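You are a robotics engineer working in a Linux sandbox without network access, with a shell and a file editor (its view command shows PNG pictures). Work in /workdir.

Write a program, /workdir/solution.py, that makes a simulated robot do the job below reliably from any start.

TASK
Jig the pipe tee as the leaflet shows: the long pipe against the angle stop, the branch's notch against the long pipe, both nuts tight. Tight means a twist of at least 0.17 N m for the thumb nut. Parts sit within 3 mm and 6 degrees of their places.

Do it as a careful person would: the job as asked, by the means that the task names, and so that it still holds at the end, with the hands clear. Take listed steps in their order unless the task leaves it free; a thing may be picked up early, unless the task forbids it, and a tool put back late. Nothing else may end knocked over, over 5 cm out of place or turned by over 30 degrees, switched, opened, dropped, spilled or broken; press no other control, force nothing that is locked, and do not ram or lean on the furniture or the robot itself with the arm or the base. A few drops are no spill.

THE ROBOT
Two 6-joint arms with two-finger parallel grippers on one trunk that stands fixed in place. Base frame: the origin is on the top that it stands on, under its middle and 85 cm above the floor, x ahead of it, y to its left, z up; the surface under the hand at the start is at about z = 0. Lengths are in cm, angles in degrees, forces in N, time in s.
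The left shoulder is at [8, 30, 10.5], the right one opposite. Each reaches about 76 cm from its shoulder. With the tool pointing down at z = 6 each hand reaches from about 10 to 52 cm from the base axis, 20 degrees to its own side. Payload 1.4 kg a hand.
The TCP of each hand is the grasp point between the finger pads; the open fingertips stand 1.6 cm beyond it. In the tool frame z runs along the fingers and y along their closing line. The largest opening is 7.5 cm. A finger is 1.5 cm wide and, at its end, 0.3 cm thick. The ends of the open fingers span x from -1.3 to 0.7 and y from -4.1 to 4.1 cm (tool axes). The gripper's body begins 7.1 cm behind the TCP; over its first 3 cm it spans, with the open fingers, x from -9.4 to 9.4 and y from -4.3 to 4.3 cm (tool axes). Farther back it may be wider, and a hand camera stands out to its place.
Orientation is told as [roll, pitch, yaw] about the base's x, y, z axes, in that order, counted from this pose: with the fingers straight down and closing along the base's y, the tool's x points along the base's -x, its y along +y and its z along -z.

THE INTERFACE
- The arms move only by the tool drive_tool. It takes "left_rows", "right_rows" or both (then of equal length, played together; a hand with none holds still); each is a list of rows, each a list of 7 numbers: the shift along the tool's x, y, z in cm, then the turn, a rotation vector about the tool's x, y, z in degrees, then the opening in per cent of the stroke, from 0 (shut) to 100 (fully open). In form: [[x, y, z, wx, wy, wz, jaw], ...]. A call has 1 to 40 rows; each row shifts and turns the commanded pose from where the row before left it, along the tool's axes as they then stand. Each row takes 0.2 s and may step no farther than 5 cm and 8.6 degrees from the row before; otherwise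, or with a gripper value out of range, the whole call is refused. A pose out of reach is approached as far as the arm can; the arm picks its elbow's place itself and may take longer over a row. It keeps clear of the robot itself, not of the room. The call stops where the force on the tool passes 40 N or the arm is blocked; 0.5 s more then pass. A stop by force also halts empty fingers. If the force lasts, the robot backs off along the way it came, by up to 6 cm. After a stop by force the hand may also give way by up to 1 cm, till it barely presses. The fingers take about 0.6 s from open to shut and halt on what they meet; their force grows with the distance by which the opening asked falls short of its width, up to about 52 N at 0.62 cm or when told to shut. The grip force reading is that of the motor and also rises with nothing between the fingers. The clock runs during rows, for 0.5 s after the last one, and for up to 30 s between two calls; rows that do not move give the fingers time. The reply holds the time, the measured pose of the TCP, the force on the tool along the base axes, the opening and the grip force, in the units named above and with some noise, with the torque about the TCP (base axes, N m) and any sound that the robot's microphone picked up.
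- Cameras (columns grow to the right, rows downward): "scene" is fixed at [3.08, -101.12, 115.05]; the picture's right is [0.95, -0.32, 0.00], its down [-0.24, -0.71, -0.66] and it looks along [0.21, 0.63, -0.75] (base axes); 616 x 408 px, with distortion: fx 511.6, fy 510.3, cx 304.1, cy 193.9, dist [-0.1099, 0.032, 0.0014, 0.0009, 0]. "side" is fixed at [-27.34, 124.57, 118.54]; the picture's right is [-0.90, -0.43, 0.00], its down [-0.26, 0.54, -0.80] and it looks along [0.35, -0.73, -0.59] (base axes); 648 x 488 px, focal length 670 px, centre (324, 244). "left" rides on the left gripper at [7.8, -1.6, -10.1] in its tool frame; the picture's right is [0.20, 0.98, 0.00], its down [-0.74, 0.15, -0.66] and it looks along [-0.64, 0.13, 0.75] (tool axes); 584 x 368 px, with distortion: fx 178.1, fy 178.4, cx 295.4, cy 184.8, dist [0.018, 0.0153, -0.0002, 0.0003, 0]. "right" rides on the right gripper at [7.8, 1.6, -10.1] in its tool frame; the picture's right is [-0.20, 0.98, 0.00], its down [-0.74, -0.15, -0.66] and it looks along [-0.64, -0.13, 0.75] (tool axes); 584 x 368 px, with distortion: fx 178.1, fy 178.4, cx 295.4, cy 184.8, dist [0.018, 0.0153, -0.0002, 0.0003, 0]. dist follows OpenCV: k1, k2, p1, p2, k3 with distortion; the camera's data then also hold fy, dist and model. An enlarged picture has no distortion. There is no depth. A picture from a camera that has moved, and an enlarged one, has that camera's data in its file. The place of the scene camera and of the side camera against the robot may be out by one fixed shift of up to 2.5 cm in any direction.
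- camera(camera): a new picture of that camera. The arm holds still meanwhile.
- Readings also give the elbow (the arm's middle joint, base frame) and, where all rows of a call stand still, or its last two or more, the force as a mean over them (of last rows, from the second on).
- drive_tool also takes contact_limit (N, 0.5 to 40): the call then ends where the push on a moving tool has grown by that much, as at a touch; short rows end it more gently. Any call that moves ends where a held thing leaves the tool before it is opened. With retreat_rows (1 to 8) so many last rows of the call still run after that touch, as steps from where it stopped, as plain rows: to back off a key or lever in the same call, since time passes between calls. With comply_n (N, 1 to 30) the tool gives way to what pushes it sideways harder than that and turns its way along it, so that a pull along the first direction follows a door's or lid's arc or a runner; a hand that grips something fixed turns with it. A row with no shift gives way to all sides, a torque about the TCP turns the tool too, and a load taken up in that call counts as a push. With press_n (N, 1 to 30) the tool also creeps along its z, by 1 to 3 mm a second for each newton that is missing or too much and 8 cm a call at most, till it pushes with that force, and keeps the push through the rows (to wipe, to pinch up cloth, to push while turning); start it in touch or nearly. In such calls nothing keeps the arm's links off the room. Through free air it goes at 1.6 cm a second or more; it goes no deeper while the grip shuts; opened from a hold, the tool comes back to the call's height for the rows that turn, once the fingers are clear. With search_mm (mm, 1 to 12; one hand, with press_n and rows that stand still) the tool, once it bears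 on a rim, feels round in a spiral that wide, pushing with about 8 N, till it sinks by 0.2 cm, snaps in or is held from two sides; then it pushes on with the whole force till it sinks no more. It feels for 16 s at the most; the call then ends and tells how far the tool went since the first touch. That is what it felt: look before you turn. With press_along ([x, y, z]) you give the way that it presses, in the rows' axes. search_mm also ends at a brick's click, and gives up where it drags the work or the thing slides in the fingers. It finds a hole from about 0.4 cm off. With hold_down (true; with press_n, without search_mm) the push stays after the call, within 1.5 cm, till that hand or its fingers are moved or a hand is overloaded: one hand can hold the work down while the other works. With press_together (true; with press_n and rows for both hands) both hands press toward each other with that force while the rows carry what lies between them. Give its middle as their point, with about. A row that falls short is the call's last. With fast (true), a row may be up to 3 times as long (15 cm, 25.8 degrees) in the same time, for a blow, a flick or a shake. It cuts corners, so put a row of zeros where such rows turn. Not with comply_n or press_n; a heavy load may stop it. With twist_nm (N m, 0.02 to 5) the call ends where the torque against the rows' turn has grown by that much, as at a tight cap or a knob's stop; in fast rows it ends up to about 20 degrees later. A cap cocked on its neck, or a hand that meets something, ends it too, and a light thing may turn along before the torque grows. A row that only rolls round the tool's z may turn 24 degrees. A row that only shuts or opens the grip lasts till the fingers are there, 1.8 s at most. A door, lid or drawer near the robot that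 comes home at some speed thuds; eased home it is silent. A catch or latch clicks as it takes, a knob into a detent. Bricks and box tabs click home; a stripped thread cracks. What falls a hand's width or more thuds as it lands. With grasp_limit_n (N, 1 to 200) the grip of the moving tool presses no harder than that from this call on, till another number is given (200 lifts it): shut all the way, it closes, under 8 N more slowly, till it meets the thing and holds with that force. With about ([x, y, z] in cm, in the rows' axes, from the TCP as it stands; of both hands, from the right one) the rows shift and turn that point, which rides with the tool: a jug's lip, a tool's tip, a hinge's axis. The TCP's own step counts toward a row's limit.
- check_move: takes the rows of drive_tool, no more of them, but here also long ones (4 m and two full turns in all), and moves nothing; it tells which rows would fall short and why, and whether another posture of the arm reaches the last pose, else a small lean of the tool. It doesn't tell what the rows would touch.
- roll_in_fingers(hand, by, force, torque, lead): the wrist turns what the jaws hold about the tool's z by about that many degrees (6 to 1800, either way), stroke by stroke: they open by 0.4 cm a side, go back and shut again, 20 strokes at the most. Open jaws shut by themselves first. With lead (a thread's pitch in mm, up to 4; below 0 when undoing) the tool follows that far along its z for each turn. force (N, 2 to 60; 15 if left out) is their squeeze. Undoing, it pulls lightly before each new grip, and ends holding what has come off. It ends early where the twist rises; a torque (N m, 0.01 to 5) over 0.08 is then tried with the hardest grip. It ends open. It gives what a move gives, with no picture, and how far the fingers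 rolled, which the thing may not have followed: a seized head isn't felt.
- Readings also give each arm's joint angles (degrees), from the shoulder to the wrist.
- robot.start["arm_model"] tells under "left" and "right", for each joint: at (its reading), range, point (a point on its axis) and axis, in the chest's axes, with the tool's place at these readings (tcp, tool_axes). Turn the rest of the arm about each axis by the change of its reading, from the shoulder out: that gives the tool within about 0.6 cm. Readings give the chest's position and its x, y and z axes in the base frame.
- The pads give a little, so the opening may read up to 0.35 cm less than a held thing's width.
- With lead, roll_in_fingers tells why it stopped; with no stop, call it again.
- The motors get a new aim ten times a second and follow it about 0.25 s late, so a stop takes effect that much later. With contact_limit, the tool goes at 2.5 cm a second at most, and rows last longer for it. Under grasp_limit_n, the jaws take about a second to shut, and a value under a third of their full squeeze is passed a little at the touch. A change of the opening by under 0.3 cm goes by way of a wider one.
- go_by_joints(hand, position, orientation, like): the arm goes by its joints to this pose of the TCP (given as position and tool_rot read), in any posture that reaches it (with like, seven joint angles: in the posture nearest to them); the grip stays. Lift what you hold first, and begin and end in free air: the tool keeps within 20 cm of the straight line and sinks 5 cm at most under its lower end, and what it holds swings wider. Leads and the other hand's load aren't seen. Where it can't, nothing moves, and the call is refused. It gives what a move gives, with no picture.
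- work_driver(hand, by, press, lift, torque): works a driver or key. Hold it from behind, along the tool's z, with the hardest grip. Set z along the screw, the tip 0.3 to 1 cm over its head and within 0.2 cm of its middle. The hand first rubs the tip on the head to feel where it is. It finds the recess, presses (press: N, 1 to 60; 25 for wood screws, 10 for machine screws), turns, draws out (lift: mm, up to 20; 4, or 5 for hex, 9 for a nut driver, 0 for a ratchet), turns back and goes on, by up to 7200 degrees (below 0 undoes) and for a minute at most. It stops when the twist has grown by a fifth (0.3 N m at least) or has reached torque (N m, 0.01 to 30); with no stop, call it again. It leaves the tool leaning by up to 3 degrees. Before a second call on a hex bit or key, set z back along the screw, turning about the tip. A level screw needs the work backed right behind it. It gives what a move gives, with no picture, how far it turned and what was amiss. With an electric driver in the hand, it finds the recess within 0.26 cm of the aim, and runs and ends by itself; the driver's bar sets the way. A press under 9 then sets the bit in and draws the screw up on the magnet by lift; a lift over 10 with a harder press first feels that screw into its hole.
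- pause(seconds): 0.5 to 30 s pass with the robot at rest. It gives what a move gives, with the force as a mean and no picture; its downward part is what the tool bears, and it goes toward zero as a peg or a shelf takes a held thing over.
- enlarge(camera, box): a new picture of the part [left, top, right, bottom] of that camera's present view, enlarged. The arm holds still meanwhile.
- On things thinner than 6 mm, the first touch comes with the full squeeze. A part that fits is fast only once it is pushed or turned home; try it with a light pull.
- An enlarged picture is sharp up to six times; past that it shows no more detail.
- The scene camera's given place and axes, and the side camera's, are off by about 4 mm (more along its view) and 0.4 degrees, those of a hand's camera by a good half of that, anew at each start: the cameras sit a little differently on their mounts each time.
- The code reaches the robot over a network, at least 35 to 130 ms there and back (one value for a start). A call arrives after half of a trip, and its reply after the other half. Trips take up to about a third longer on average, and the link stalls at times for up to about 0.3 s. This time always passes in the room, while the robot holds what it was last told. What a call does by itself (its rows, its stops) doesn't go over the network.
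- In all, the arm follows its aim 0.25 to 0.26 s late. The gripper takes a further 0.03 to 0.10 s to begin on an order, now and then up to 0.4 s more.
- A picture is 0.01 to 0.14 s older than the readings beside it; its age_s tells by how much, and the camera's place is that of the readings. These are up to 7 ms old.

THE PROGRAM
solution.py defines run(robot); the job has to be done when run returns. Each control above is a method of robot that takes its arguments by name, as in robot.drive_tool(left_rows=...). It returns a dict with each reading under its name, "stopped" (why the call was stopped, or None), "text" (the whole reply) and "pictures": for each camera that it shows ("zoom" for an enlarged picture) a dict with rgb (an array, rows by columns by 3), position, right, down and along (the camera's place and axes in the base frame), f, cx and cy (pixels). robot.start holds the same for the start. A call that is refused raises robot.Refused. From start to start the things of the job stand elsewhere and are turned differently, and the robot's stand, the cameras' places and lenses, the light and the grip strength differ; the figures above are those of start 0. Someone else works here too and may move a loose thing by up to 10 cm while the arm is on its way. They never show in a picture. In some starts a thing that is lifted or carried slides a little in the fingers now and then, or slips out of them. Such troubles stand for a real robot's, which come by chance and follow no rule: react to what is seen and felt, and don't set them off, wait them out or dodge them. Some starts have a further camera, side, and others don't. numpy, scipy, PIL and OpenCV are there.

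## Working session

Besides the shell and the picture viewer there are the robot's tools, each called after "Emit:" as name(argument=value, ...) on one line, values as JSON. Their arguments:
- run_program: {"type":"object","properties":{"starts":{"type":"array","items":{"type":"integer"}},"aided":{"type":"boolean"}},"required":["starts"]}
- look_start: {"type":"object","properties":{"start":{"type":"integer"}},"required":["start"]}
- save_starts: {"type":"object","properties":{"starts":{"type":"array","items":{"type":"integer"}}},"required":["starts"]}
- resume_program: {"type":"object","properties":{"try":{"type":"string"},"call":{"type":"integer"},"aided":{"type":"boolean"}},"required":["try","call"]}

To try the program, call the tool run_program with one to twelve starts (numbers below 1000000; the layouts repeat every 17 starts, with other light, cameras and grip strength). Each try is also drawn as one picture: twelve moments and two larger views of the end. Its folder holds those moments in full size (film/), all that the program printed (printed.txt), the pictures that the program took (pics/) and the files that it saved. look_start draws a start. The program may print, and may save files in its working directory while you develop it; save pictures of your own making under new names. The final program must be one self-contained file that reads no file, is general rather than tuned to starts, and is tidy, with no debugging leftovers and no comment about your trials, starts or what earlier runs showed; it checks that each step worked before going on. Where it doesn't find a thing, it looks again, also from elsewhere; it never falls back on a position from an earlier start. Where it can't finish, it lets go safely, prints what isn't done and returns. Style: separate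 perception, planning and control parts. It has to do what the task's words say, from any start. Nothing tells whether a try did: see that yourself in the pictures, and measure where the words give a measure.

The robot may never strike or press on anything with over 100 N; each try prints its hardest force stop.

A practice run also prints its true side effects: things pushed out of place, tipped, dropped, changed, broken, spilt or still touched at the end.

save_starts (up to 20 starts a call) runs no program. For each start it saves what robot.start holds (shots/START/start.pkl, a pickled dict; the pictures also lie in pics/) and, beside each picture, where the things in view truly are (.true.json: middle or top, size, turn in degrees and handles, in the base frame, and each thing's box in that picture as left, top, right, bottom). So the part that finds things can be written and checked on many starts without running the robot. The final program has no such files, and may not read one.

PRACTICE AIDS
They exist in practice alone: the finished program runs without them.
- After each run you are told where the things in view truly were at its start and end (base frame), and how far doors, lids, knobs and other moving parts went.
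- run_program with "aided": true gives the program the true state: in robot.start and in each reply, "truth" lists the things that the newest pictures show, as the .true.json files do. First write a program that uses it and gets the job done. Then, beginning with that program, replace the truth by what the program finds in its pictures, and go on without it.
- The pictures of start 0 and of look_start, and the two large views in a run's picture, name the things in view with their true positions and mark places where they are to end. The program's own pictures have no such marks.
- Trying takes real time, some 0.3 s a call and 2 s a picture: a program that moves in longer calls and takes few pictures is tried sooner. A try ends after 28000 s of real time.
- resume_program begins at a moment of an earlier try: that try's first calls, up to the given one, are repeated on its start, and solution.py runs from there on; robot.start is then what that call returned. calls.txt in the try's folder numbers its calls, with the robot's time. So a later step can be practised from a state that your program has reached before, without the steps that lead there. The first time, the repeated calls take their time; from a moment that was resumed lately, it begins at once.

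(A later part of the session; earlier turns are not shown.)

```bash
cd /workdir; cat src/a_geometry.py src/b_shapes.py src/c_parts.py
```

```text
"""Jig a pipe tee on a fixture plate with two arms.

The parts of this file: geometry, models, perception, planning, control, and the job itself.
Lengths are in cm and angles in radians unless a name or comment says degrees. A pose is a 4 x 4 matrix.
The world frame is the base frame, shifted so that the fixture plate stands where it was first seen.
"""
import collections
import copy
import functools
import itertools

import cv2
import numpy as np
from scipy import linalg, ndimage
from scipy.spatial import ConvexHull
from scipy.spatial.transform import Rotation

HANDS = ("left", "right")
X, Y, Z = np.eye(3)
DEG = np.pi / 180
TOOL_DOWN = np.diag([-1.0, 1.0, -1.0])


class Trouble(Exception):
    """Something did not go as planned; the step is to be tried afresh."""


class Lost(Trouble):
    """Parts are not, or may not be, where they were believed to be."""

    def __init__(self, *parts, how="is not where it was"):
        super().__init__(f"the {parts[0].kind.name} {how}")
        self.parts = parts


class Dropped(Lost):
    def __init__(self, part):
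        super().__init__(part, how="has slipped out of the fingers")


# ============================================================================
# Geometry
# ============================================================================

def norm(vectors):
    return np.linalg.norm(vectors, axis=-1)


def unit(vectors):
    return np.asarray(vectors, float) / np.maximum(norm(vectors), 1e-12)[..., None]


def ramp(values, low, high):
    return np.clip((values - low) / (high - low), 0, 1)


def rot(vector):
    """Rotation matrix of a rotation vector."""
    return cv2.Rodrigues(np.asarray(vector, float).reshape(3))[0]


def rotations(axis, angles):
    """Rotation matrices about one axis for an array of angles."""
    k = np.cross(np.eye(3), axis)
    angles = np.asarray(angles, float)[..., None, None]
    return np.eye(3) + np.sin(angles) * k + (1 - np.cos(angles)) * (k @ k)


def frame(rotation=np.eye(3), position=np.zeros(3)):
    pose = np.zeros(np.broadcast_shapes(np.shape(rotation)[:-2], np.shape(position)[:-1]) + (4, 4))
    pose[..., :3, :3], pose[..., :3, 3], pose[..., 3, 3] = rotation, position, 1
    return pose


def shift(x=0.0, y=0.0, z=0.0):
    return frame(position=(x, y, z))


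def spin(axis, degrees):
    return frame(rotations(axis, np.asarray(degrees) * DEG))


def inverse(pose):
    back = np.swapaxes(pose[..., :3, :3], -1, -2)
    return frame(back, -(back @ pose[..., :3, 3:])[..., 0])


def apply(pose, points):
    """Points (or one point) in the parent frame of a pose (or of each pose of an array)."""
    origin = pose[..., :3, 3] if np.ndim(points) == 1 else pose[..., None, :3, 3]
    return np.asarray(points, float) @ np.swapaxes(pose[..., :3, :3], -1, -2) + origin


def moved(pose, offset):
    """The pose, shifted along the axes of its parent frame."""
    return frame(pose[..., :3, :3], pose[..., :3, 3] + offset)


def levelled(pose, height):
    """The upright pose at a height with the same place and heading."""
    return moved(spin(Z, np.arctan2(pose[1, 0], pose[0, 0]) / DEG), np.r_[pose[:2, 3], height])


def squared(pose):
    """The pose without the rounding errors that long chains of products would let grow."""
    return frame(Rotation.from_matrix(pose[:3, :3]).as_matrix(), pose[:3, 3])


def nudge(pose, twist):
    """The pose, shifted by twist[:3] and turned about its own origin by twist[3:] (parent axes)."""
    return frame(rot(twist[3:]) @ pose[:3, :3], pose[:3, 3] + twist[:3])


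def swung(pose, centre, turn):
    """The pose, turned by a rotation matrix (or by each of an array) about a point."""
    return frame(turn, centre - turn @ centre) @ pose


def difference(goal, pose):
    """The twist that nudges pose onto goal."""
    turn = goal[..., :3, :3] @ np.swapaxes(pose[..., :3, :3], -1, -2)
    vector = Rotation.from_matrix(turn.reshape(-1, 3, 3)).as_rotvec().reshape(turn.shape[:-1])
    return np.concatenate([goal[..., :3, 3] - pose[..., :3, 3], vector], -1)


def gap(a, b):
    """Distance (cm) and angle (degrees) between two poses."""
    twist = difference(a, b)
    return norm(twist[..., :3]), norm(twist[..., 3:]) / DEG


def turn_between(a, b):
    """The smallest rotation that takes direction a to direction b."""
    a, b = unit(a), unit(b)
    axis = np.cross(a, b)
    if norm(axis) < 1e-9:
        axis = np.cross(a, X if abs(a[0]) < 0.9 else Y)
    return rot(unit(axis) * np.arccos(np.clip(a @ b, -1, 1)))


def angle_about(axis, a, b):
    """The turn about axis that takes a towards b."""
    return np.arctan2(np.cross(a, b) @ axis, np.sum(a * b, -1) - (a @ axis) * (b @ axis))


def reading_pose(reply, hand):
    turn = Rotation.from_euler("xyz", reply[hand + "_tool_rot"], degrees=True).as_matrix()
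    return frame(turn @ TOOL_DOWN, reply[hand + "_position"])


class Kinematics:
    """One arm: a yaw joint, three parallel pitch joints and a two-joint wrist."""

    def __init__(self, model, chest):
        used = [i for i, (low, high) in enumerate(model["range"]) if high > low]
        self.zero = np.radians(model["at"])[used]
        self.limits = np.radians(model["range"])[used]
        self.limits[0, 1] = 88 * DEG  # turned farther inward, it would meet the robot's own body
        self.points = np.array(model["point"], float)[used] + chest
        self.axes = unit(np.array(model["axis"], float)[used])
        turn = Rotation.from_matrix(np.array(model["tool_axes"], float).T).as_matrix()
        self.tool = frame(turn, np.array(model["tcp"]) + chest)
        along = np.linalg.lstsq(np.c_[self.axes[4], -self.axes[5]], self.points[5] - self.points[4], rcond=None)[0]
        self.wrist = self.points[4] + along[0] * self.axes[4]
        self.base = self.points[0] * [1, 1, 0]

    def links(self, joints):
        """The displacement of each link from the model's reference posture."""
        pose, out = np.eye(4), []
        for point, axis, angle in zip(self.points, self.axes, np.moveaxis(joints - self.zero, -1, 0)):
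            pose = pose @ swung(np.eye(4), point, rotations(axis, angle))
            out.append(pose)
        return out

    def forward(self, joints):
        return self.links(joints)[-1] @ self.tool

    def margin(self, joints):
        """Degrees left to the nearest joint limit."""
        return np.minimum(joints - self.limits[:, 0], self.limits[:, 1] - joints).min(-1) / DEG

    def eased(self, joints, margin):
        """The joint angles, kept so many degrees from their limits."""
        return np.clip(joints, self.limits[:, 0] + margin * DEG, self.limits[:, 1] - margin * DEG)

    def solve(self, poses):
        """Joint angles for poses, regardless of the joints' limits, and whether the arm is long enough."""
        p, a = self.points, self.axes
        move = poses @ inverse(self.tool)
        wrist = apply(move, self.wrist)
        yaw = angle_about(a[0], self.wrist - p[0], wrist - p[0])
        back = rotations(a[0], -yaw)
        wrist = np.einsum("...ij,...j->...i", back, wrist - p[0]) + p[0]
        turn = back @ move[..., :3, :3]
        roll_axis = turn @ a[5]
        sine, cosine = a[1] @ np.cross(a[4], a[5]), a[1] @ a[5]
        side = np.sign(sine) * (np.arcsin(np.clip(roll_axis @ a[1], -1, 1)) - np.arctan2(cosine, abs(sine)))
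        side_turn = rotations(a[4], side)
        pitch = angle_about(a[1], side_turn @ a[5], roll_axis)
        pitch_turn = rotations(a[1], pitch)
        rest = np.swapaxes(pitch_turn @ side_turn, -1, -2) @ turn
        roll = angle_about(a[5], a[4], rest @ a[4])
        reach = wrist - pitch_turn @ (self.wrist - p[3]) - p[1]
        upper, fore = p[2] - p[1], p[3] - p[2]
        bend_cosine = (norm(reach) ** 2 - upper @ upper - fore @ fore) / (2 * norm(upper) * norm(fore))
        bend = angle_about(a[1], upper, fore)
        elbow = np.sign(bend) * np.arccos(np.clip(bend_cosine, -1, 1)) - bend
        shoulder = angle_about(a[1], upper + rotations(a[1], elbow) @ fore, reach)
        change = np.stack([yaw, shoulder, elbow, pitch - shoulder - elbow, side, roll], -1)
        middle = self.limits.mean(1)
        return (self.zero + change - middle + np.pi) % (2 * np.pi) - np.pi + middle, np.abs(bend_cosine) < 0.95

    def torques(self, joints, load):
        """Roughly the torque (N m) that the arm's own weight and a load (kg) put on each joint."""
        links, p = self.links(joints), self.points
        hand = links[5] @ self.tool
        masses = ((1, 1.2, apply(links[1], (p[1] + p[2]) / 2)), (2, 1.0, apply(links[2], (p[2] + p[3]) / 2)),
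                  (3, 0.5, apply(links[3], self.wrist)), (5, 0.9, apply(hand, np.array([-3.5, 0, -9]))),
                  (5, load, hand[..., :3, 3]))
        out = []
        for i, link in enumerate(links):
            lever = sum(np.asarray(mass)[..., None] * (at - apply(link, p[i])) for k, mass, at in masses if k >= i)
            out.append(0.0981 * np.sum(np.cross(lever, -Z) * (link[..., :3, :3] @ self.axes[i]), -1))
        return np.stack(out, -1)


# ============================================================================
# Models of the parts and of the gripper
# ============================================================================

class Solid:
    """A convex body, kept as its corners and its face planes."""

    def __init__(self, corners, planes=None):
        self.corners = np.asarray(corners, float)
        if planes is None:
            planes = np.unique(ConvexHull(self.corners).equations.round(5), axis=0)
        self.planes = planes
        self.low, self.high = self.corners.min(0), self.corners.max(0)

    def at(self, pose):
        normals = self.planes[:, :3] @ pose[:3, :3].T
        return Solid(apply(pose, self.corners), np.c_[normals, self.planes[:, 3] - normals @ pose[:3, 3]])

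    def distance(self, points):
        """A lower bound on each point's distance; negative inside."""
        return (points @ self.planes[:, :3].T + self.planes[:, 3]).max(-1)

    def blocks(self, eye, points, margin=-0.03):
        """Whether the body, grown by margin, cuts the line from the eye to each point."""
        start = self.planes[:, :3] @ eye + self.planes[:, 3] - margin
        slope = (points - eye) @ self.planes[:, :3].T
        crossing = -start / np.where(np.abs(slope) < 1e-9, 1e-9, slope)
        enter = np.where(slope <= -1e-9, crossing, 0).max(1)
        leave = np.where(slope > -1e-9, crossing, 1).min(1)
        return np.maximum(enter, 0) < np.minimum(leave, 1)


def box(xs, ys, zs):
    return Solid(lattice(xs, ys, zs))


def ring(radius, z, x=0.0, y=0.0, count=20):
    angles = (np.arange(count) + 0.5) * 2 * np.pi / count
    return np.c_[x + radius * np.cos(angles), y + radius * np.sin(angles), np.full(count, float(z))]


def drum(radius, z0, z1, x=0.0, y=0.0):
    return Solid(np.r_[ring(radius, z0, x, y), ring(radius, z1, x, y)])


def lattice(xs, ys, zs):
    return np.array(list(itertools.product(xs, ys, zs)), float)


def nearby(solids, point, reach):
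    return [solid for solid in solids if solid.distance(point) < reach]


def overlap(points, solids, margin):
    """For each row of points, whether a good share of them lies in the solids grown by a margin."""
    inside = np.zeros(points.shape[:-1], bool)
    for solid in solids:
        near = np.all((points > solid.low - abs(margin)) & (points < solid.high + abs(margin)), -1)
        inside[near] |= solid.distance(points[near]) < margin
    return inside.mean(-1) > 0.15


class Shape:
    """What a thing looks like: convex solids, sharp edges, and round rods whose outline depends on the view."""

    def __init__(self, spacing=0.2):
        self.spacing = spacing
        self.chamfer = 0.0
        self.solids, self.painted, self.rods = [], [], []
        self.screens = self.solids  # what hides its own edges
        self.points, self.tangents, self.outward = np.zeros((3, 0, 3))

    def add_solid(self, solid, painted=True):
        self.solids.append(solid)
        if painted:
            self.painted.append(solid)

    def add_samples(self, points, tangents, outward=0.0):
        self.points = np.r_[self.points, points]
        self.tangents = np.r_[self.tangents, unit(np.broadcast_to(tangents, points.shape))]
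        self.outward = np.r_[self.outward, np.broadcast_to(outward, points.shape)]

    def add_edge(self, a, b, outward=0.0, spacing=None):
        a, b = np.array(a, float), np.array(b, float)
        count = max(1, round(norm(b - a) / (spacing or self.spacing)))
        self.add_samples(a + np.outer((np.arange(count) + 0.5) / count, b - a), b - a, outward)

    def add_circle(self, radius, z, x=0.0, y=0.0, dark_inside=False):
        points = ring(radius, z, x, y, max(16, round(2 * np.pi * radius / self.spacing)))
        radial = unit(points - [x, y, z])
        self.add_samples(points, np.cross(Z, radial), -radial if dark_inside else 0.0)

    def add_prism(self, outline, pieces, half, axis):
        """An outline of (u, z) corners, drawn out to both sides along axis; pieces lists its convex parts."""
        across = Y if axis[0] else X
        corners = np.array([u * across + z * Z for u, z in outline])
        for a, b in zip(corners, np.roll(corners, -1, 0)):
            self.add_edge(a - half * axis, a + half * axis)
            for side in (-half, half):
                self.add_edge(a + side * axis, b + side * axis)
        for piece in pieces:
            ends = np.array([u * across + z * Z for u, z in piece])
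            self.add_solid(Solid(np.r_[ends - half * axis, ends + half * axis]))

    def add_rod(self, radius, z0, z1, x=0.0, y=0.0, painted=True):
        self.add_solid(drum(radius, z0, z1, x, y), painted)
        self.rods.append((np.array([x, y, z0]), np.array([x, y, z1]), radius))

    def corners(self):
        return np.concatenate([solid.corners for solid in self.solids])

    def skin(self):
        """Points on the surface, for keeping the thing clear of others."""
        rings = [ring(radius, z, *a[:2], count=10) for a, b, radius in self.rods for z in np.arange(a[2], b[2], 0.7)]
        return np.concatenate([self.corners, self.points[::3], *rings])

    def core(self):
        """Points inside the painted solids."""
        points = np.random.default_rng(0).uniform(self.corners.min(0), self.corners.max(0), (1500, 3))
        return points[np.min([solid.distance(points) for solid in self.painted], 0) < -0.1][:150]

    def probes(self):
        """A point deep inside the paint, and points inside and just outside it with weights for and against."""
        painted = np.concatenate([solid.corners for solid in self.painted])
        points = np.random.default_rng(0).uniform(painted.min(0) - 1.2, painted.max(0) + 1.2, (4000, 3))
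        distance = np.min([solid.distance(points) for solid in self.painted], 0)
        inside, outside = points[distance < -0.1][:90], points[(distance > 0.5) & (distance < 1.2)][:90]
< truncated lines 358-468 >
...shape():
    """A thumb nut, from the underside of its collar."""
    shape = Shape(0.12)
    shape.add_rod(1.25, 0.48, 1.52)
    shape.add_solid(Solid(np.r_[ring(1.25, 1.52), ring(1.18, 1.6)]))
    shape.add_rod(0.78, 0.0, 0.48)
    for radius, z in ((1.18, 1.6), (0.45, 1.6), (1.25, 1.52), (1.24, 0.48), (0.78, 0.0), (0.45, 0.0)):
        shape.add_circle(radius, z)
    return shape


def clamp_shape():
    """The bridge clamp, from the middle of its top, long along x, with two teeth below."""
    shape = Shape()
    bar = [(-3.7, 0), (3.7, 0), (3.7, -1), (-3.7, -1)]
    shape.add_prism(bar, [bar], 1.1, Y)
    for side in (-1, 1):
        tooth = [(side * 0.73, -1), (side * 1.92, -2.12), (side * 1.97, -1)]
        shape.add_prism(tooth, [tooth], 1.1, Y)
        shape.add_circle(0.47, 0, side * 2.5)
    return shape


class Wall:
    """The wall of a pipe, from its middle, along z. A notch is at +z, with its two tongues towards +x and -x."""

    def __init__(self, length, notched):
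        self.end, self.notched = length / 2, notched

    def top(self, points):
        """Where the wall ends on the side of each point."""
        across = BORE_RADIUS * unit(points[..., :2])[..., 0]
        return self.end - self.notched * (np.sqrt(PIPE_RADIUS ** 2 - across ** 2) - TONGUE_GAP)

    def blocks(self, eye, points, margin=-0.03):
        sight = eye - points
        run = np.maximum(norm(sight[:, :2]) ** 2, 1e-9)
        middle = -np.sum(points[:, :2] * sight[:, :2], 1) / run
        blocked = np.zeros(len(points), bool)
        for radius, side in itertools.product((BORE_RADIUS - margin, PIPE_RADIUS + margin), (-1, 1)):
            square = middle ** 2 + (radius ** 2 - norm(points[:, :2]) ** 2) / run
            share = middle + side * np.sqrt(np.maximum(square, 0))
            crossing = points + share[:, None] * sight
            within = (crossing[:, 2] > -self.end - margin) & (crossing[:, 2] < self.top(crossing) + margin)
            blocked |= (square > 0) & (share > 0) & within
        return blocked


def pipe_shape(wall):
    shape = Shape(0.4)
    shape.screens = [wall]
    shape.add_rod(PIPE_RADIUS, -wall.end, wall.top(Y))
    for radius in (BORE_RADIUS, PIPE_RADIUS):
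        near, far = ring(radius, -wall.end, count=72), ring(radius, 0, count=72)
        far[:, 2] = wall.top(far)
        for rim in (near, far):
            shape.add_samples(rim, np.roll(rim, -1, 0) - np.roll(rim, 1, 0))
    if wall.notched:
        shape.add_solid(Solid(np.r_[far[::3], ring(PIPE_RADIUS, wall.end - PIPE_RADIUS, count=24)]))
    return shape


class Gripper:
    """The hand in the tool's frame: solids that hide things, and points that have to stay clear of things."""

    END = 1.6
    STROKE = 7.5
    # Cuts through a finger: z, x of its back as it is seen and as it bears on things, x of its front, thickness.
    CUTS = np.array([(END, -0.5, -0.7, 0.6, 0.3), (-0.6, -2.0, -2.8, 0.75, 0.65), (-4.2, -5.2, -6.3, 1.3, 2.3),
                     (-6.0, -9.4, -9.4, 1.5, 2.7)])
    BODY = (box((-9.4, 2.0), (-4.4, 4.4), (-8.5, -6.0)), drum(3.3, -24.0, -8.5, -4.4))

    def __init__(self):
        rows = []  # x, y, z, the finger's side, and the clearance that the point needs
        for z in (1.6, 1.2, 0.7, 0.1, -0.6, -1.3, -2.0, -2.8, -3.6, -4.4, -5.2, -6.0):
            x0, x1, thickness = (np.interp(-z, -self.CUTS[:, 0], self.CUTS[:, i]) for i in (2, 3, 4))
            for x in np.linspace(x0, x1, int(np.clip((x1 - x0) / 0.6, 2, 7)) + 1):
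                for y, side in itertools.product((0, thickness) if x in (x0, x1) else (thickness,), (-1, 1)):
                    rows.append((x, side * y, z, side, 0.4 * ramp(-z, 2.0, 6.0)))
        palm = lattice(np.linspace(-9.4, 2, 8), np.linspace(-4.4, 4.4, 7), [-6.8])
        camera = lattice((6.0, 7.7, 9.4), (-3, -1, 1, 3), (-8.7, -11.7))
        wrist = np.concatenate([ring(4.0, z, -4.4, count=8) for z in (-10, -14, -19, -24)])
        rows += [(*point, 0, 1.0) for point in np.r_[palm, camera, wrist]]
        self.shut, self.sides, self.allowance = (np.array(rows)[:, columns] for columns in (slice(3), 3, 4))

    def points(self, opening):
        return self.shut + np.multiply.outer(np.multiply.outer(opening, self.sides / 2), Y)

    def solids(self, opening):
        solids = list(self.BODY)
        for side in (-1, 1):
            cuts = [lattice((x0, x1), side * (opening / 2 + np.array([0, thickness])), [z])
                    for z, x0, _, x1, thickness in self.CUTS]
            solids += [Solid(np.r_[a, b]) for a, b in zip(cuts, cuts[1:])]
        return solids


GRIPPER = Gripper()
PLATE, PLATE_MARKS, BOARD = plate_shape(), plate_marks_shape(), board_shape()


class Kind:
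    """A type of part: how it looks, which turns leave it the same, how it can rest and how it can be held.

    A grip is (point between the pads, closing line, width, how far the fingertips reach past the point, cost).
    """

    def __init__(self, name, shape, colour, mass, symmetries, ups, grips):
        self.name, self.shape, self.colour, self.mass = name, shape, colour, mass
        self.symmetries, self.grips = np.array(symmetries), grips
        self.is_pipe = colour == "steel"
        self.convincing = 0.33 if self.is_pipe else 0.27  # the least merit of a fit that shows it where it is expected
        self.middle = (shape.corners.min(0) + shape.corners.max(0)) / 2
        self.rests = [frame(turn_between(up, Z), -(shape.corners @ unit(up)).min() * Z) for up in ups]

    def __repr__(self):
        return self.name

    def grasps(self):
        """Tool poses in the part's frame, each with its width and its cost."""
        found = []
        for (point, closing, width, depth, cost), side in itertools.product(self.grips, (-1, 1)):
            first = unit(np.cross(closing, Y if abs(closing[1]) < 1e-3 else X if abs(closing[2]) > 0.5 else Z))
            for along in rotations(closing, np.arange(0, 360, 7.5) * DEG) @ first:
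                axes = np.c_[np.cross(side * closing, along), side * closing, along]
                tool = frame(axes, point + (depth - Gripper.END) * along)
                points = apply(tool, GRIPPER.points(width + 0.1))
                room = np.min([solid.distance(points) for solid in self.shape.solids], 0)
                if np.all(room > np.where(GRIPPER.sides, 0.0, 0.7)):
                    found.append((tool, width, cost))
        return tuple(np.array(column) for column in zip(*found))

    def attitudes(self):
        """The turns in which it may lie, finely enough for a search."""
        step = 15 / 2 ** int(np.log2(max(norm(self.shape.corners - self.middle).max() / 2.8, 1)))
        found = np.zeros((0, 4, 4))
        for rest, yaw in itertools.product(self.rests, np.arange(0, 360, step)):
            turn = spin(Z, yaw) @ frame(rest[:3, :3])
            if not np.any(np.abs(found[:, None] - turn @ self.symmetries).max((2, 3)) < 0.01):
                found = np.r_[found, [turn]]
        return found

    def unlike(self, poses, other):
        """How far, at the most, its corners lie apart between each of the poses and the other."""
        corners = self.region(np.eye(4), 0.0)
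        twins = apply(other @ self.symmetries, corners)
        return norm(apply(poses, corners)[..., None, :, :] - twins).max(-1).min(-1)

    def laid_flat(self, pose):
        """The pose, turned into the nearest way of resting on something level if that is close."""
        ups = np.concatenate([rest[2, :3] @ self.symmetries[:, :3, :3] for rest in self.rests]) @ pose[:3, :3].T
        up = ups[np.argmax(ups[:, 2])]
        if abs(up @ pose[:3, 2]) < 0.01 and self.is_pipe:
            up = unit(Z - pose[:3, 2] * pose[2, 2])
        return swung(pose, apply(pose, self.middle), turn_between(up, Z)) if up[2] > np.cos(5 * DEG) else pose

    def region(self, pose, margin):
        """The corners of a box around a part."""
        return apply(pose, lattice(*zip(self.shape.corners.min(0) - margin, self.shape.corners.max(0) + margin)))

    def stiffness(self, pose, ends_in_view=True):
        """An information matrix that keeps a fit from the motions that the pictures do not show."""
        blind = self.is_pipe and not ends_in_view
        return prior_information((99, 99, 0.01 if blind else 99, 999, 999,
                                  0.01 if blind or len(self.symmetries) > 2 else 999), pose)

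    def nearest(self, pose, other):
        """Of the poses that look the same as pose, the one nearest to the other."""
        twins = pose @ self.symmetries
        return twins[np.argmin(gap(twins, other)[1])]


HALF_TURNS, ALL_TURNS = spin(Z, [0, 180]), spin(Z, np.arange(0, 360, 15))
STOP = Kind("angle stop", stop_shape(), "orange", 0.15, [np.eye(4)], [Z, Y, X, -X, (0, -0.68, -0.73)],
            [((x, -2.1, 3.2), Y, 0.8, 0.9, 0.3 * abs(x)) for x in (-2.2, 0, 2.2)]
            + [((x, 0.6, 0.6), Z, 1.2, 0.7, 0.3 * abs(x)) for x in (-2.2, 0, 2.2)])
PIN = Kind("locking pin", pin_shape(), "red", 0.05, ALL_TURNS, [Z, X, -Z],
           [((0, 0, 4.3), Y, 1.92, 0.9, 0.0), ((0, 0, 4.4), Y, 1.92, 0.5, 0.6)])
VEE = Kind("vee block", vee_shape(), "blue", 0.18, HALF_TURNS, [Z, Y, X, -Z],
           [((0, 0, 0.9), Y, 2.8, 0.35, 0.0), ((2.6, 0, 1.7), Y, 2.8, 0.8, 0.3), ((2.8, 0, 2.3), Y, 2.8, 0.5, 1.0),
            ((2.5, 0, 0.9), Z, 4.2, 0.6, 0.0)])
LONG_PIPE = Kind("long pipe", pipe_shape(Wall(LONG_LENGTH, False)), "steel", 0.5,
                 np.r_[ALL_TURNS, spin(X, 180) @ ALL_TURNS], [X],
                 [((0, 0, z), Y, 2 * PIPE_RADIUS, 0.8, 0.6 * z) for z in (0, 1.5)])
BRANCH = Kind("branch pipe", pipe_shape(Wall(BRANCH_LENGTH, True)), "steel", 0.23, HALF_TURNS,
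              [X, (1, 1, 0), Y, (-1, 1, 0), Z],
              [((0, 0, z), turn[:3, 1], 2 * PIPE_RADIUS, 0.8, 0.3 * abs(z + 0.3))
               for z in (-3.8, -0.3, 2.0) for turn in ALL_TURNS[:12]])
CLAMP = Kind("bridge clamp", clamp_shape(), "yellow", 0.06, HALF_TURNS, [Z, (0.42, 0, 0.91), -Z, Y, X],
             [((0, 0, -0.5), Y, 2.2, 0.25, 0.5), ((1.5, 0, -0.6), Y, 2.2, 0.5, 0.0), ((1.6, 0, -0.5), Y, 2.2, 0.2, 1.0),
              ((0, 0, -0.3), Y, 2.2, 0.12, 2.0), ((1.55, 0, -1.1), Y, 2.2, 0.3, 1.0),
              ((0, 0, -0.5), Z, 1.0, 0.5, 0.0), ((3.0, 0, -0.5), Z, 1.0, 0.5, 0.5)])
NUT = Kind("thumb nut", nut_shape(), "brass", 0.04, ALL_TURNS, [Z, -Z, X],
           [((0, 0, 1.05), Y, 2.48, 0.55, 0.0), ((0, 0, 0.65), Y, 2.48, 0.45, 1.0)])
KINDS = (STOP, VEE, PIN, CLAMP, NUT, LONG_PIPE, BRANCH)  # the plainest to see first


class Step:
    """One line of the leaflet: a kind of part, its seat in the plate's frame, the height above the seat at which it
    meets its holes or guides, and the way (if any) that it is then slid against its neighbour."""

    def __init__(self, name, kind, seat, entry, slide=np.zeros(3)):
        self.name, self.kind, self.seat, self.entry, self.slide = name, kind, seat, entry, slide

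    def fits(self, plate, pose):
        """Whether a pose is the seat, as nearly as the cameras can tell."""
        seat = plate @ self.seat
        twin = self.kind.nearest(pose, seat)
        miss = apply(twin, self.kind.middle) - apply(seat, self.kind.middle)
        if self.kind is NUT:  # it may have been run down already
            miss[2] -= np.clip(miss[2], CLAMP_HEIGHT - THREAD_HEIGHT, 0)
        turn = difference(inverse(seat) @ twin, np.eye(4))[3:] / DEG
        limit = (0.3, 0.4) if self.kind.is_pipe else (0.25, 0.3)
        roll_limit = 9 if len(self.kind.symmetries) <= 2 and self.kind.is_pipe else 5 if len(self.kind.symmetries) <= 2 else 99
        return norm(miss[:2]) < limit[0] and abs(miss[2]) < limit[1] and norm(turn[:2]) < 5 and abs(turn[2]) < roll_limit


STEPS = (
    Step("the angle stop", STOP, shift(5, 12.5), 0.0),
    Step("the first locking pin", PIN, shift(7.5, 12.5, 1.2 - SHANK_LENGTH), SHANK_LENGTH),
    Step("the second locking pin", PIN, shift(2.5, 12.5, 1.2 - SHANK_LENGTH), SHANK_LENGTH),
    Step("the vee block at the stop", VEE, shift(5, 7.5), PEG_LENGTH),
    Step("the vee block behind the studs", VEE, shift(5, -12.5), PEG_LENGTH),
    Step("the branch's vee block", VEE, shift(-2.5, 0) @ spin(Z, 90), PEG_LENGTH),
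    Step("the long pipe", LONG_PIPE, shift(5, 10 - LONG_LENGTH / 2, PIPE_HEIGHT) @ spin(X, -90), 5.2, 1.3 * Y),
    Step("the branch", BRANCH, shift(5 - TONGUE_GAP - BRANCH_LENGTH / 2, 0, PIPE_HEIGHT) @ spin(Y, 90), 0.5, 1.5 * X),
    Step("the bridge clamp", CLAMP, shift(5, -7.5, CLAMP_HEIGHT), STUD_HEIGHT + 2.12 - CLAMP_HEIGHT),
    *(Step(f"the {name} thumb nut", NUT, shift(*stud, THREAD_HEIGHT), STUD_HEIGHT - THREAD_HEIGHT)
      for name, stud in zip(("first", "second"), STUDS)),
)


class Part:
    def __init__(self, kind, pose):
        self.kind, self.pose = kind, pose
        self.step = None  # the step that it has been seated for

    @property
    def middle(self):
        return apply(self.pose, self.kind.middle)

    def solids(self):
        return [solid.at(self.pose) for solid in self.kind.shape.solids]


class Scene:
    """What is known to stand on the table."""

    def __init__(self, plate):
        self.plate = plate
        self.boards, self.parts = [], []

    def slabs(self):
        """The plate and the boards as solids."""
        return ([box((-10, 10), (-15, 15), (-PLATE_HEIGHT, 0)).at(self.plate)]
                + [box((-10, 10), (-13, 13), (-board[2, 3], 0)).at(board) for board in self.boards])

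    def uprights(self, without=None):
        """The studs and the parts as solids."""
        return ([stud.at(self.plate) for stud in PLATE.solids]
                + [solid for part in self.parts if part is not without for solid in part.solids()])

    def move_plate(self, motion):
        """The plate has been pushed, and with it what stands on it."""
        for part in self.parts:
            if self.slabs()[0].distance(part.middle * [1, 1, 0] + Z) < 0:
                part.pose = motion @ part.pose
        self.plate = motion @ self.plate

    def settled(self, part):
        """A part's pose without the small errors that would have it float or sink, if it lies flat on something."""
        pose = part.kind.laid_flat(part.pose)
        feet = [min(apply(pose, solid.corners)[:, 2].min() for solid in solids)
                for solids in (part.kind.shape.solids, part.kind.shape.painted)]
        error = min((foot - level for foot in feet for level in self.levels(part.middle, 3.0)), key=abs)
        return moved(pose, -error * Z) if -0.9 < error < 0.6 else pose

    def levels(self, point, reach):
        """The heights of the surfaces within reach of a point."""
        away = [(slab.distance(np.r_[point[:2], slab.high[2] - reach]), slab.high[2]) for slab in self.slabs()]
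        table = [] if any(distance < -0.99 * reach for distance, _ in away) else [0.0]
        return table + [top for distance, top in away if distance < reach]
```

```bash
cd /workdir; sed -n 128,159p src/b_shapes.py; sed -n 1,85p src/c_parts.py
```

```text
    def probes(self):
        """A point deep inside the paint, and points inside and just outside it with weights for and against."""
        painted = np.concatenate([solid.corners for solid in self.painted])
        points = np.random.default_rng(0).uniform(painted.min(0) - 1.2, painted.max(0) + 1.2, (4000, 3))
        distance = np.min([solid.distance(points) for solid in self.painted], 0)
        inside, outside = points[distance < -0.1][:90], points[(distance > 0.5) & (distance < 1.2)][:90]
        anchor = points[np.argmin(distance + 0.1 * norm(points - inside.mean(0)))]
        return anchor, np.r_[inside, outside], np.r_[np.full(len(inside), 1 / len(inside)),
                                                     np.full(len(outside), -1 / len(outside))]

    def samples(self, eye):
        """Edge points, tangents and outward directions, with the rods' outlines as seen from the eye."""
        points, tangents = [self.points], [self.tangents]
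        if self.chamfer:
            # Seen from low down, the near rim of a chamfered hole hides the chamfer's lower edge.
            sight = eye - self.points
            hidden = (self.points[:, 2] < 0) & (-np.sum(sight * self.outward, 1) > sight[:, 2])
            points = [self.points + hidden[:, None] * self.chamfer * (Z - self.outward)]
        for a, b, radius in self.rods:
            axis = unit(b - a)
            toward = (eye - a) - ((eye - a) @ axis) * axis
            ratio = radius / max(norm(toward), 1e-6)
            count = max(1, round(norm(b - a) / self.spacing))
            line = a + np.outer((np.arange(count) + 0.5) / count, b - a)
            for side in (-1, 1) if ratio < 1 else ():
                offset = ratio * unit(toward) + side * np.sqrt(1 - ratio ** 2) * np.cross(axis, unit(toward))
                points.append(line + radius * offset)
                tangents.append(np.tile(axis, (count, 1)))
        points = np.concatenate(points)
        outward = np.zeros_like(points)
        outward[:len(self.outward)] = self.outward
        return points, np.concatenate(tangents), outward


PITCH = 5.0           # of the plate's holes
PLATE_HEIGHT = 3.0    # of its top above the table
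STUD_HEIGHT = 7.6     # above the plate
THREAD_HEIGHT = 7.0   # where a nut comes to rest on a stud before it is turned
LEAD = 0.125          # of the thread
STUDS = ((2.5, -7.5), (7.5, -7.5))
HOLES = [at for at in itertools.product(PITCH * (np.arange(4) - 1.5), PITCH * (np.arange(6) - 2.5)) if at not in STUDS]
PEG_LENGTH, SHANK_LENGTH = 1.2, 2.6
PIPE_RADIUS, BORE_RADIUS = 1.685, 1.4
PIPE_HEIGHT = 1.2 + PIPE_RADIUS * np.sqrt(2)  # of a pipe's axis above the foot of its vee block
LONG_LENGTH, BRANCH_LENGTH = 24.5, 11.8
TONGUE_GAP = np.sqrt(PIPE_RADIUS ** 2 - BORE_RADIUS ** 2)  # from the tips of the notch to the axis of the long pipe
CLAMP_HEIGHT = PIPE_HEIGHT + PIPE_RADIUS + 1.05  # of the clamp's top above the plate


def plate_shape():
    """The fixture plate, from the middle of its top; the studs stand towards +x and -y."""
    shape = Shape(0.3)
    shape.chamfer = 0.08
    for x, y in HOLES:
        shape.add_circle(0.81, -shape.chamfer, x, y, dark_inside=True)
    for side in (-1, 1):
        shape.add_edge([side * 10, -15, 0], [side * 10, 15, 0], side * X, 0.5)
        shape.add_edge([-10, side * 15, 0], [10, side * 15, 0], side * Y, 0.5)
    for x, y in STUDS:
        shape.add_solid(drum(0.45, 0, STUD_HEIGHT, x, y), painted=False)
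    return shape


def plate_marks_shape():
    """What tells one end of the plate from the other: the studs, and the holes opposite them."""
    shape = Shape(0.3)
    for x, y in STUDS:
        shape.add_rod(0.4, 0, STUD_HEIGHT, x, y, painted=False)
        shape.add_circle(0.81, 0, -x, -y, dark_inside=True)
    return shape


def board_shape():
    """A wooden board, from the middle of its top."""
    shape = Shape(0.6)
    outline = [(-10, 0), (10, 0), (10, -1.5), (-10, -1.5)]
    shape.add_prism(outline, [outline], 13, Y)
    top = shape.points[:, 2] > -0.01
    shape.points, shape.tangents, shape.outward = shape.points[top], shape.tangents[top], shape.outward[top]
    return shape


def vee_shape():
    """A vee block, from the middle of its underside, long along x."""
    shape = Shape()
    half = [(3.64, 0), (3.64, 2.97), (1.8, 2.97), (0, 1.19)]
    other = [(-u, z) for u, z in half]
    shape.add_prism(half + other[-2::-1], [half + [(0, 0)], other + [(0, 0)]], 1.385, Y)
    for x in (-2.5, 2.5):
        shape.add_solid(drum(0.78, -PEG_LENGTH, 0, x), painted=False)
    return shape


def stop_shape():
    """The angle stop, from the underside between its holes, long along x, its wall towards -y."""
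    shape = Shape()
    foot = [(1.66, 0), (1.66, 1.18), (-2.45, 1.18), (-2.45, 0)]
    wall = [(-1.71, 0), (-1.71, 4.6), (-2.45, 4.6), (-2.45, 0)]
    shape.add_prism(foot[:2] + [(-1.71, 1.18)] + wall[1:], [foot, wall], 3.64, X)
    for x in (-2.5, 2.5):
        shape.add_circle(0.8, 1.18, x)
    return shape


def pin_shape():
    """A locking pin, from its tip."""
    shape = Shape(0.12)
    shape.add_rod(0.97, 2.95, 5.45)
    shape.add_solid(Solid(np.r_[ring(0.97, 5.45), ring(0.8, 5.6)]))
    shape.add_rod(1.1, SHANK_LENGTH, 2.95, painted=False)
    shape.add_rod(0.795, 0.0, SHANK_LENGTH, painted=False)
    for radius, z in ((0.8, 5.6), (0.97, 2.95), (1.1, 2.95), (1.1, SHANK_LENGTH), (0.795, 0.1)):
        shape.add_circle(radius, z)
    return shape


def nut_shape():
```

```bash
cd /workdir; cat src/d_vision.py src/e_calibration.py
```

```text
# ============================================================================
# Perception
# ============================================================================

COLOURS = {  # hue (degrees) and its tolerance, least saturation, least brightness
    "blue": (216, 24, 0.42, 0.10),
    "orange": (18, 12, 0.55, 0.16),
    "red": (358, 14, 0.48, 0.16),
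    "yellow": (52, 15, 0.28, 0.22),
    "brass": (42, 17, 0.36, 0.10),
    "wood": (35, 18, 0.20, 0.20),
}
SWELLING = 0.02  # how much fatter or thinner than it is a thing may look


def colour_map(rgb, name):
    """How much each pixel looks like the named colour, from 0 to 1; for "bright", the brightness's logarithm."""
    hue, saturation, value = cv2.split(cv2.cvtColor(rgb, cv2.COLOR_RGB2HSV))
    if name == "bright":
        return np.log(value + 0.06)
    if name == "steel":
        return (1 - colour_map(rgb, "wood")) * ramp(value, 0.08, 0.2)
    middle, tolerance, least_saturation, least_value = COLOURS[name]
    off = np.abs((hue - middle + 180) % 360 - 180)
    share = (ramp(off, tolerance + 3, tolerance - 3) * ramp(value, least_value * 0.6, least_value * 1.4)
             * ramp(saturation, least_saturation - 0.08, least_saturation + 0.08))
    if name == "blue":  # with a sheen on it, it turns pale
        share = np.maximum(share, 0.7 * ramp(off, 20, 14) * ramp(saturation, 0.16, 0.36) * ramp(value, 0.3, 0.45))
    if name == "orange":  # brightly lit, it turns paler and yellower
        share = np.maximum(share, ramp(value, 0.85, 0.95) * ramp(off, 18, 14) * ramp(saturation, 0.42, 0.5))
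    if name == "yellow":
        share *= np.maximum(ramp(saturation, 0.46, 0.6), ramp(hue, 43, 48))
    if name == "brass":  # it is like wood, but stronger or yellower
        wood = (off < 15) & (saturation > 0.25) & (saturation < 0.48) & (value > 0.3) & (value < 0.95)
        if wood.mean() > 0.05:
            share *= np.maximum(ramp(saturation - np.median(saturation[wood]), 0.05, 0.11),
                                ramp(hue - np.median(hue[wood]), 3, 6))
    if name in ("yellow", "brass"):  # overexposed, these turn pale and greenish, and at last white
        pale = ramp(hue, 43, 48) * ramp(hue, 85, 75) * ramp(saturation, 0.02, 0.10)
        share = np.maximum(share, ramp(value, 0.88, 0.96) * np.maximum(pale, 0.45 * ramp(saturation, 0.08, 0.03)))
    return share.astype(np.float32)


def told_pose(picture):
    return squared(frame(np.c_[picture["right"], picture["down"], picture["along"]], picture["position"]))


def camera_matrix(picture):
    return np.array([[picture["f"], 0, picture["cx"] - 0.5],
                     [0, picture.get("fy", picture["f"]), picture["cy"] - 0.5], [0, 0, 1]])


class View:
    """A picture without distortion, with its camera's pose and the solids that ride along with the camera."""

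    def __init__(self, picture, pose=None, riders=()):
        matrix = camera_matrix(picture)
        self.focal, self.centre = np.diag(matrix)[:2], matrix[:2, 2]
        self.pose = told_pose(picture) if pose is None else pose
        self.riders = [solid.at(inverse(self.pose)) for solid in riders]
        rgb = np.ascontiguousarray(picture["rgb"], np.uint8)
        self.size = np.array(rgb.shape[1::-1])
        self.valid = np.pad(np.ones(self.size[::-1] - 6, np.uint8), 3)
        if np.any(picture.get("dist", 0)):
            maps = cv2.initUndistortRectifyMap(matrix, np.array(picture["dist"], float), None, matrix,
                                               rgb.shape[1::-1], cv2.CV_32FC1)
            rgb = cv2.remap(rgb, *maps, cv2.INTER_CUBIC, borderMode=cv2.BORDER_REPLICATE)
            self.valid *= cv2.remap(self.valid, *maps, cv2.INTER_NEAREST)
        self.rgb = cv2.GaussianBlur(rgb.astype(np.float32) / 255, (0, 0), 0.7)
        self.latest = (None, None)  # the colour that was last asked for, and its map

    @property
    def eye(self):
        return self.pose[:3, 3]

    def placed(self, pose):
        """The same picture, taken to be from another pose."""
        other = copy.copy(self)
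        other.pose = pose
        return other

    def project(self, points):
        local = apply(inverse(self.pose), points)
        depth = local[..., 2]
        return local[..., :2] / np.maximum(depth, 0.05)[..., None] * self.focal + self.centre, depth

    def local_rays(self, pixels):
        flat = (np.asarray(pixels, float) - self.centre) / self.focal
        return np.concatenate([flat, np.ones_like(flat[..., :1])], -1)

    def on_level(self, pixels, z):
        rays = self.local_rays(pixels) @ self.pose[:3, :3].T
        return self.eye + rays * ((z - self.eye[2]) / np.minimum(rays[..., 2:], -1e-3))

    @staticmethod
    def read(image, pixels):
        flat = np.clip(pixels, -1, 5000).astype(np.float32).reshape(-1, pixels.shape[-2], 2)
        values = cv2.remap(image, flat[..., 0], flat[..., 1], cv2.INTER_LINEAR, borderMode=cv2.BORDER_REPLICATE)
        return values.reshape(pixels.shape[:-1] + image.shape[2:])

    def in_sight(self, points, hiders=()):
        pixels, depth = self.project(points)
        seen = (depth > 2) & (self.read(self.valid, pixels) > 0.99)
        local = apply(inverse(self.pose), points)
        for solids, eye, ends in ((self.riders, np.zeros(3), local), (hiders, self.eye, points)):
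            for solid in solids:
                seen[seen] = ~solid.blocks(eye, ends[seen], 0.08)
        return seen

    def colour(self, name):
        if self.latest[0] != name:
            self.latest = (name, colour_map(self.rgb, name))
        return self.latest[1]

    def free(self):
        """Where the picture shows the room rather than the hand."""
        small = self.size // 4
        pixels = (lattice(range(small[0]), range(small[1]), [0])[:, :2] + 0.5) * self.size / small - 0.5
        ends, hidden = 40 * self.local_rays(pixels), np.zeros(len(pixels), bool)
        for solid in self.riders:
            hidden |= solid.blocks(np.zeros(3), ends, 0.2)
        shown = (~hidden).reshape(small).T.astype(np.float32)
        return self.valid * (cv2.resize(shown, self.rgb.shape[1::-1]) > 0.9)

    def sample(self, colour, points):
        """The colour's map at an array of world points, and whether the picture shows each."""
        pixels, depth = self.project(points)
        return self.read(self.colour(colour), pixels), self.read(self.free, pixels) * (depth > 2)


class Fit:
    """The outcome of an edge fit: the pose, its information matrix, the share of the edges in sight that were found,
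    and the number of edge points in sight."""

    def __init__(self, pose, information=np.zeros((6, 6)), support=0.0, count=0):
        self.pose, self.information, self.support, self.count = pose, information, support, count


def edge_evidence(view, shape, pose, colour, reach, pivot, hiders):
    """For each visible edge point: how a twist about the pivot and a swelling of the outline move it across the edge
    (pixels), where there are edges in the picture within reach (cm), and how likely each is."""
    eye = apply(inverse(pose), view.eye)
    points, tangents, outward = shape.samples(eye)
    keep = view.in_sight(apply(pose, points), hiders)
    for screen in shape.screens:
        keep[keep] = ~screen.blocks(eye, points[keep])
    keep &= norm(np.cross(tangents, unit(points - eye))) > 0.15
    points, tangents, outward = points[keep], tangents[keep], outward[keep]
    if len(points) < 4:
        return None
    across = unit(np.cross(tangents, points - eye))
    outside = np.sign(np.sum(outward * across, 1))
    if shape.painted:
        covered = [np.any([solid.blocks(eye, eye + 3 * (points + side * 0.09 * across - eye), 0.0)
                           for solid in shape.painted], 0) for side in (-1, 1)]
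        outside = covered[0].astype(float) - covered[1]

    world = apply(pose, points)
    pixels, depth = view.project(world)
    along = unit(view.project(apply(pose, points + 0.01 * tangents))[0] - pixels)
    normal = np.c_[-along[:, 1], along[:, 0]]
    normal *= np.sign(np.sum((view.project(apply(pose, points + 0.01 * across))[0] - pixels) * normal, 1))[:, None]
    scale = view.focal[0] / depth
    pull = np.c_[normal * view.focal, -np.sum(normal * (pixels - view.centre), 1)] / depth[:, None]
    pull = pull @ view.pose[:3, :3].T
    jacobian = np.c_[pull, np.cross(world - pivot, pull), outside * scale]

    half = int(np.clip(np.ceil(reach * np.percentile(scale, 80)), 3, 45)) + 2
    steps = np.arange(-half, half + 1)
    spread = np.clip(0.05 * scale, 0.7, 2.0)[:, None] * along
    lines = pixels[:, None] + steps[:, None] * normal[:, None]
    lines = np.stack([lines - spread[:, None], lines, lines + spread[:, None]])
    profile = view.read(view.rgb, lines).mean(0)
    change = np.gradient(profile, axis=1)
    slope = norm(change)
    if colour == "bright":
        slope *= change.sum(2) * outside[:, None] <= 0
    contrast = slope / (norm(profile) * 0.025 + 0.012)
    likely = contrast ** 2 / (contrast ** 2 + 1.5)
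    tint = np.pad(view.read(view.colour(colour), lines).mean(0), ((0, 0), (2, 2)), "edge")
    drop = (tint[:, :-4] - tint[:, 4:]) * outside[:, None]
    plain = 0.75 if colour == "steel" else 0.12  # steel mirrors what is around it, so its colour tells little
    likely *= np.where(outside[:, None] != 0, plain + (1 - plain) * ramp(drop, 0.0, 0.5), 0.6)
    before, here, after = slope[:, :-2], slope[:, 1:-1], slope[:, 2:]
    peak = (here > before) & (here >= after) & np.all((lines[1] > 0) & (lines[1] < view.size - 1), -1)[:, 1:-1]
    offsets = steps[1:-1] + 0.5 * (before - after) / np.minimum(before - 2 * here + after, -1e-9) * peak
    likely = likely[:, 1:-1] * peak * (np.abs(steps[1:-1]) <= np.maximum(reach * scale, 3)[:, None] + 1)
    best = np.argsort(-likely, 1)[:, :5]
    expected = np.where(outside != 0, 1.0, 0.6)
    return jacobian, np.take_along_axis(offsets, best, 1), np.take_along_axis(likely, best, 1), scale, expected


def prior_information(sigmas, axes=np.eye(4)):
    """Information matrix of a twist, from standard deviations in cm and degrees along a pose's axes."""
    axes = np.kron(np.eye(2), axes[:3, :3])
    return axes @ np.diag((np.array(sigmas, float) * [1, 1, 1, DEG, DEG, DEG]) ** -2.0) @ axes.T


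def fit_shape(views, shape, pose, colour, prior, reaches=(0.8, 0.3, 0.12), pivot=None, hiders=()):
    """Fit a shape's pose to the edges in the views. The prior holds for a twist about the pivot.

    Glare and chamfers make outlines look fatter or thinner, so each view has a swelling of its own."""
    pose = squared(pose)
    to_pivot = inverse(pose) @ frame(position=pose[:3, 3] if pivot is None else pivot)
    start, result = pose @ to_pivot, Fit(pose)
    for reach in reaches:
        handle = pose @ to_pivot
        found = [edge_evidence(view, shape, pose, colour, reach, handle[:3, 3], hiders) for view in views]
        found = [item for item in found if item]
        if not found:
            return Fit(pose)
        jacobian, offsets, likely, scale, expected = (np.concatenate(column) for column in zip(*found))
        jacobian = np.c_[jacobian[:, :6], linalg.block_diag(*(item[0][:, 6:] for item in found))]
        stiffness = linalg.block_diag(prior, np.eye(len(found)) / SWELLING ** 2)
        pull = np.r_[prior @ difference(start, handle), np.zeros(len(found))]
        noise = np.hypot(0.6, 0.02 * scale)
        change = np.zeros(len(pull))
        for width in np.geomspace(reach * 0.6, reach * 0.2, 8):
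            sigma = np.maximum(width * scale, noise * 1.2)
            miss = offsets - (jacobian @ change)[:, None]
            share = likely * np.exp(-0.5 * (miss / sigma[:, None]) ** 2)
            share /= share.sum(1, keepdims=True) + 0.15
            weight = share.sum(1) / np.maximum(sigma * 0.6, noise) ** 2 / 4
            aim = np.sum(share * offsets, 1) / np.maximum(share.sum(1), 1e-9)
            total = jacobian.T @ (jacobian * weight[:, None]) + stiffness
            change = np.linalg.solve(total, jacobian.T @ (weight * aim) + pull)
            change[6:] = np.clip(change[6:], -2 * SWELLING, 2 * SWELLING)
        pose = nudge(handle, change[:6]) @ inverse(to_pivot)
        miss = (offsets - (jacobian @ change)[:, None]) / (noise * 1.6)[:, None]
        support = np.max(likely * np.exp(-0.5 * miss ** 2), 1).sum() / expected.sum()
        result = Fit(pose, np.linalg.inv(np.linalg.inv(total)[:6, :6]) - prior, support, len(scale))
    return result


class Calibration:
    """Where an arm's tool and camera truly are for given readings, as learnt from its pictures of the plate.

    The unknowns: each joint's offset and its give under load, the camera's seat on the hand, and the arm's stand.
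    """

    SIGMAS = np.r_[[3 * DEG] * 6, np.array([0.01, 0.3, 0.3, 0.6, 0.6, 0.01]) * DEG,
                   [0.2] * 3, [0.25 * DEG] * 3, 3.0, 3.0, 1.0, [0.3 * DEG] * 3]
    UNEXPLAINED = np.linalg.inv(prior_information((0.04, 0.04, 0.04, 0.12, 0.12, 0.12)))

    def __init__(self, kinematics):
        self.kinematics = kinematics
        self.values = np.zeros(len(self.SIGMAS))
        self.sightings = []
        self.local = np.eye(4)  # what the latest picture adds for poses near it

    def stand(self, values):
        base = frame(position=self.kinematics.base)
        return nudge(base, values[18:]) @ inverse(base)

    @property
    def base(self):
        return apply(self.stand(self.values), self.kinematics.base)

    @property
    def camera_seat(self):
        return nudge(np.eye(4), self.values[12:18])

    def bend(self, joints, load):
        return self.values[:6] + self.values[6:12] * self.kinematics.torques(joints, load)

    def tool(self, joints, load):
        return self.local @ self.stand(self.values) @ self.kinematics.forward(joints + self.bend(joints, load))

    def joints(self, tools, load):
        """The joint readings that put the tool at these poses, and the degrees that each leaves to a limit."""
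        true, reached = self.kinematics.solve(inverse(self.local @ self.stand(self.values)) @ tools)
        joints = true - self.bend(true - self.values[:6], load)
        return joints, np.where(reached, self.kinematics.margin(joints), -90.0)

    def learn(self, joints, load, seen, information):
        """Take in a sighting: the pose that the plate's picture gives for the tool with the camera's seat."""
        spread = np.linalg.inv(information + prior_information((3, 3, 3, 10, 10, 10)))
        weight = np.linalg.cholesky(np.linalg.inv(spread + self.UNEXPLAINED)).T
        self.sightings.append((joints, self.kinematics.torques(joints, load), seen, weight))
        readings, torques, poses, weights = (np.array(column) for column in zip(*self.sightings))

        def misses(scaled):
            values = scaled * self.SIGMAS
            tools = self.stand(values) @ self.kinematics.forward(readings + values[:6] + values[6:12] * torques)
            return (weights @ difference(poses, tools @ nudge(np.eye(4), values[12:18]))[..., None])[..., 0]

        scaled = self.values / self.SIGMAS
        for turn in range(3):
            miss = misses(scaled)
            trust = (1 + (turn > 0) * np.sum(miss ** 2, 1, keepdims=True) / 40) ** -0.5
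            slopes = np.array([((misses(scaled + 1e-4 * e) - miss) * trust).ravel() / 1e-4 for e in np.eye(len(scaled))])
            scaled -= np.linalg.solve(slopes @ slopes.T + np.eye(len(scaled)), slopes @ (miss * trust).ravel() + scaled)
        self.values, self.local = scaled * self.SIGMAS, np.eye(4)
        model = self.tool(joints, load) @ self.camera_seat
        rest = self.UNEXPLAINED @ np.linalg.solve(self.UNEXPLAINED + spread, difference(seen, model))
        self.local = nudge(model, rest) @ inverse(model)
```

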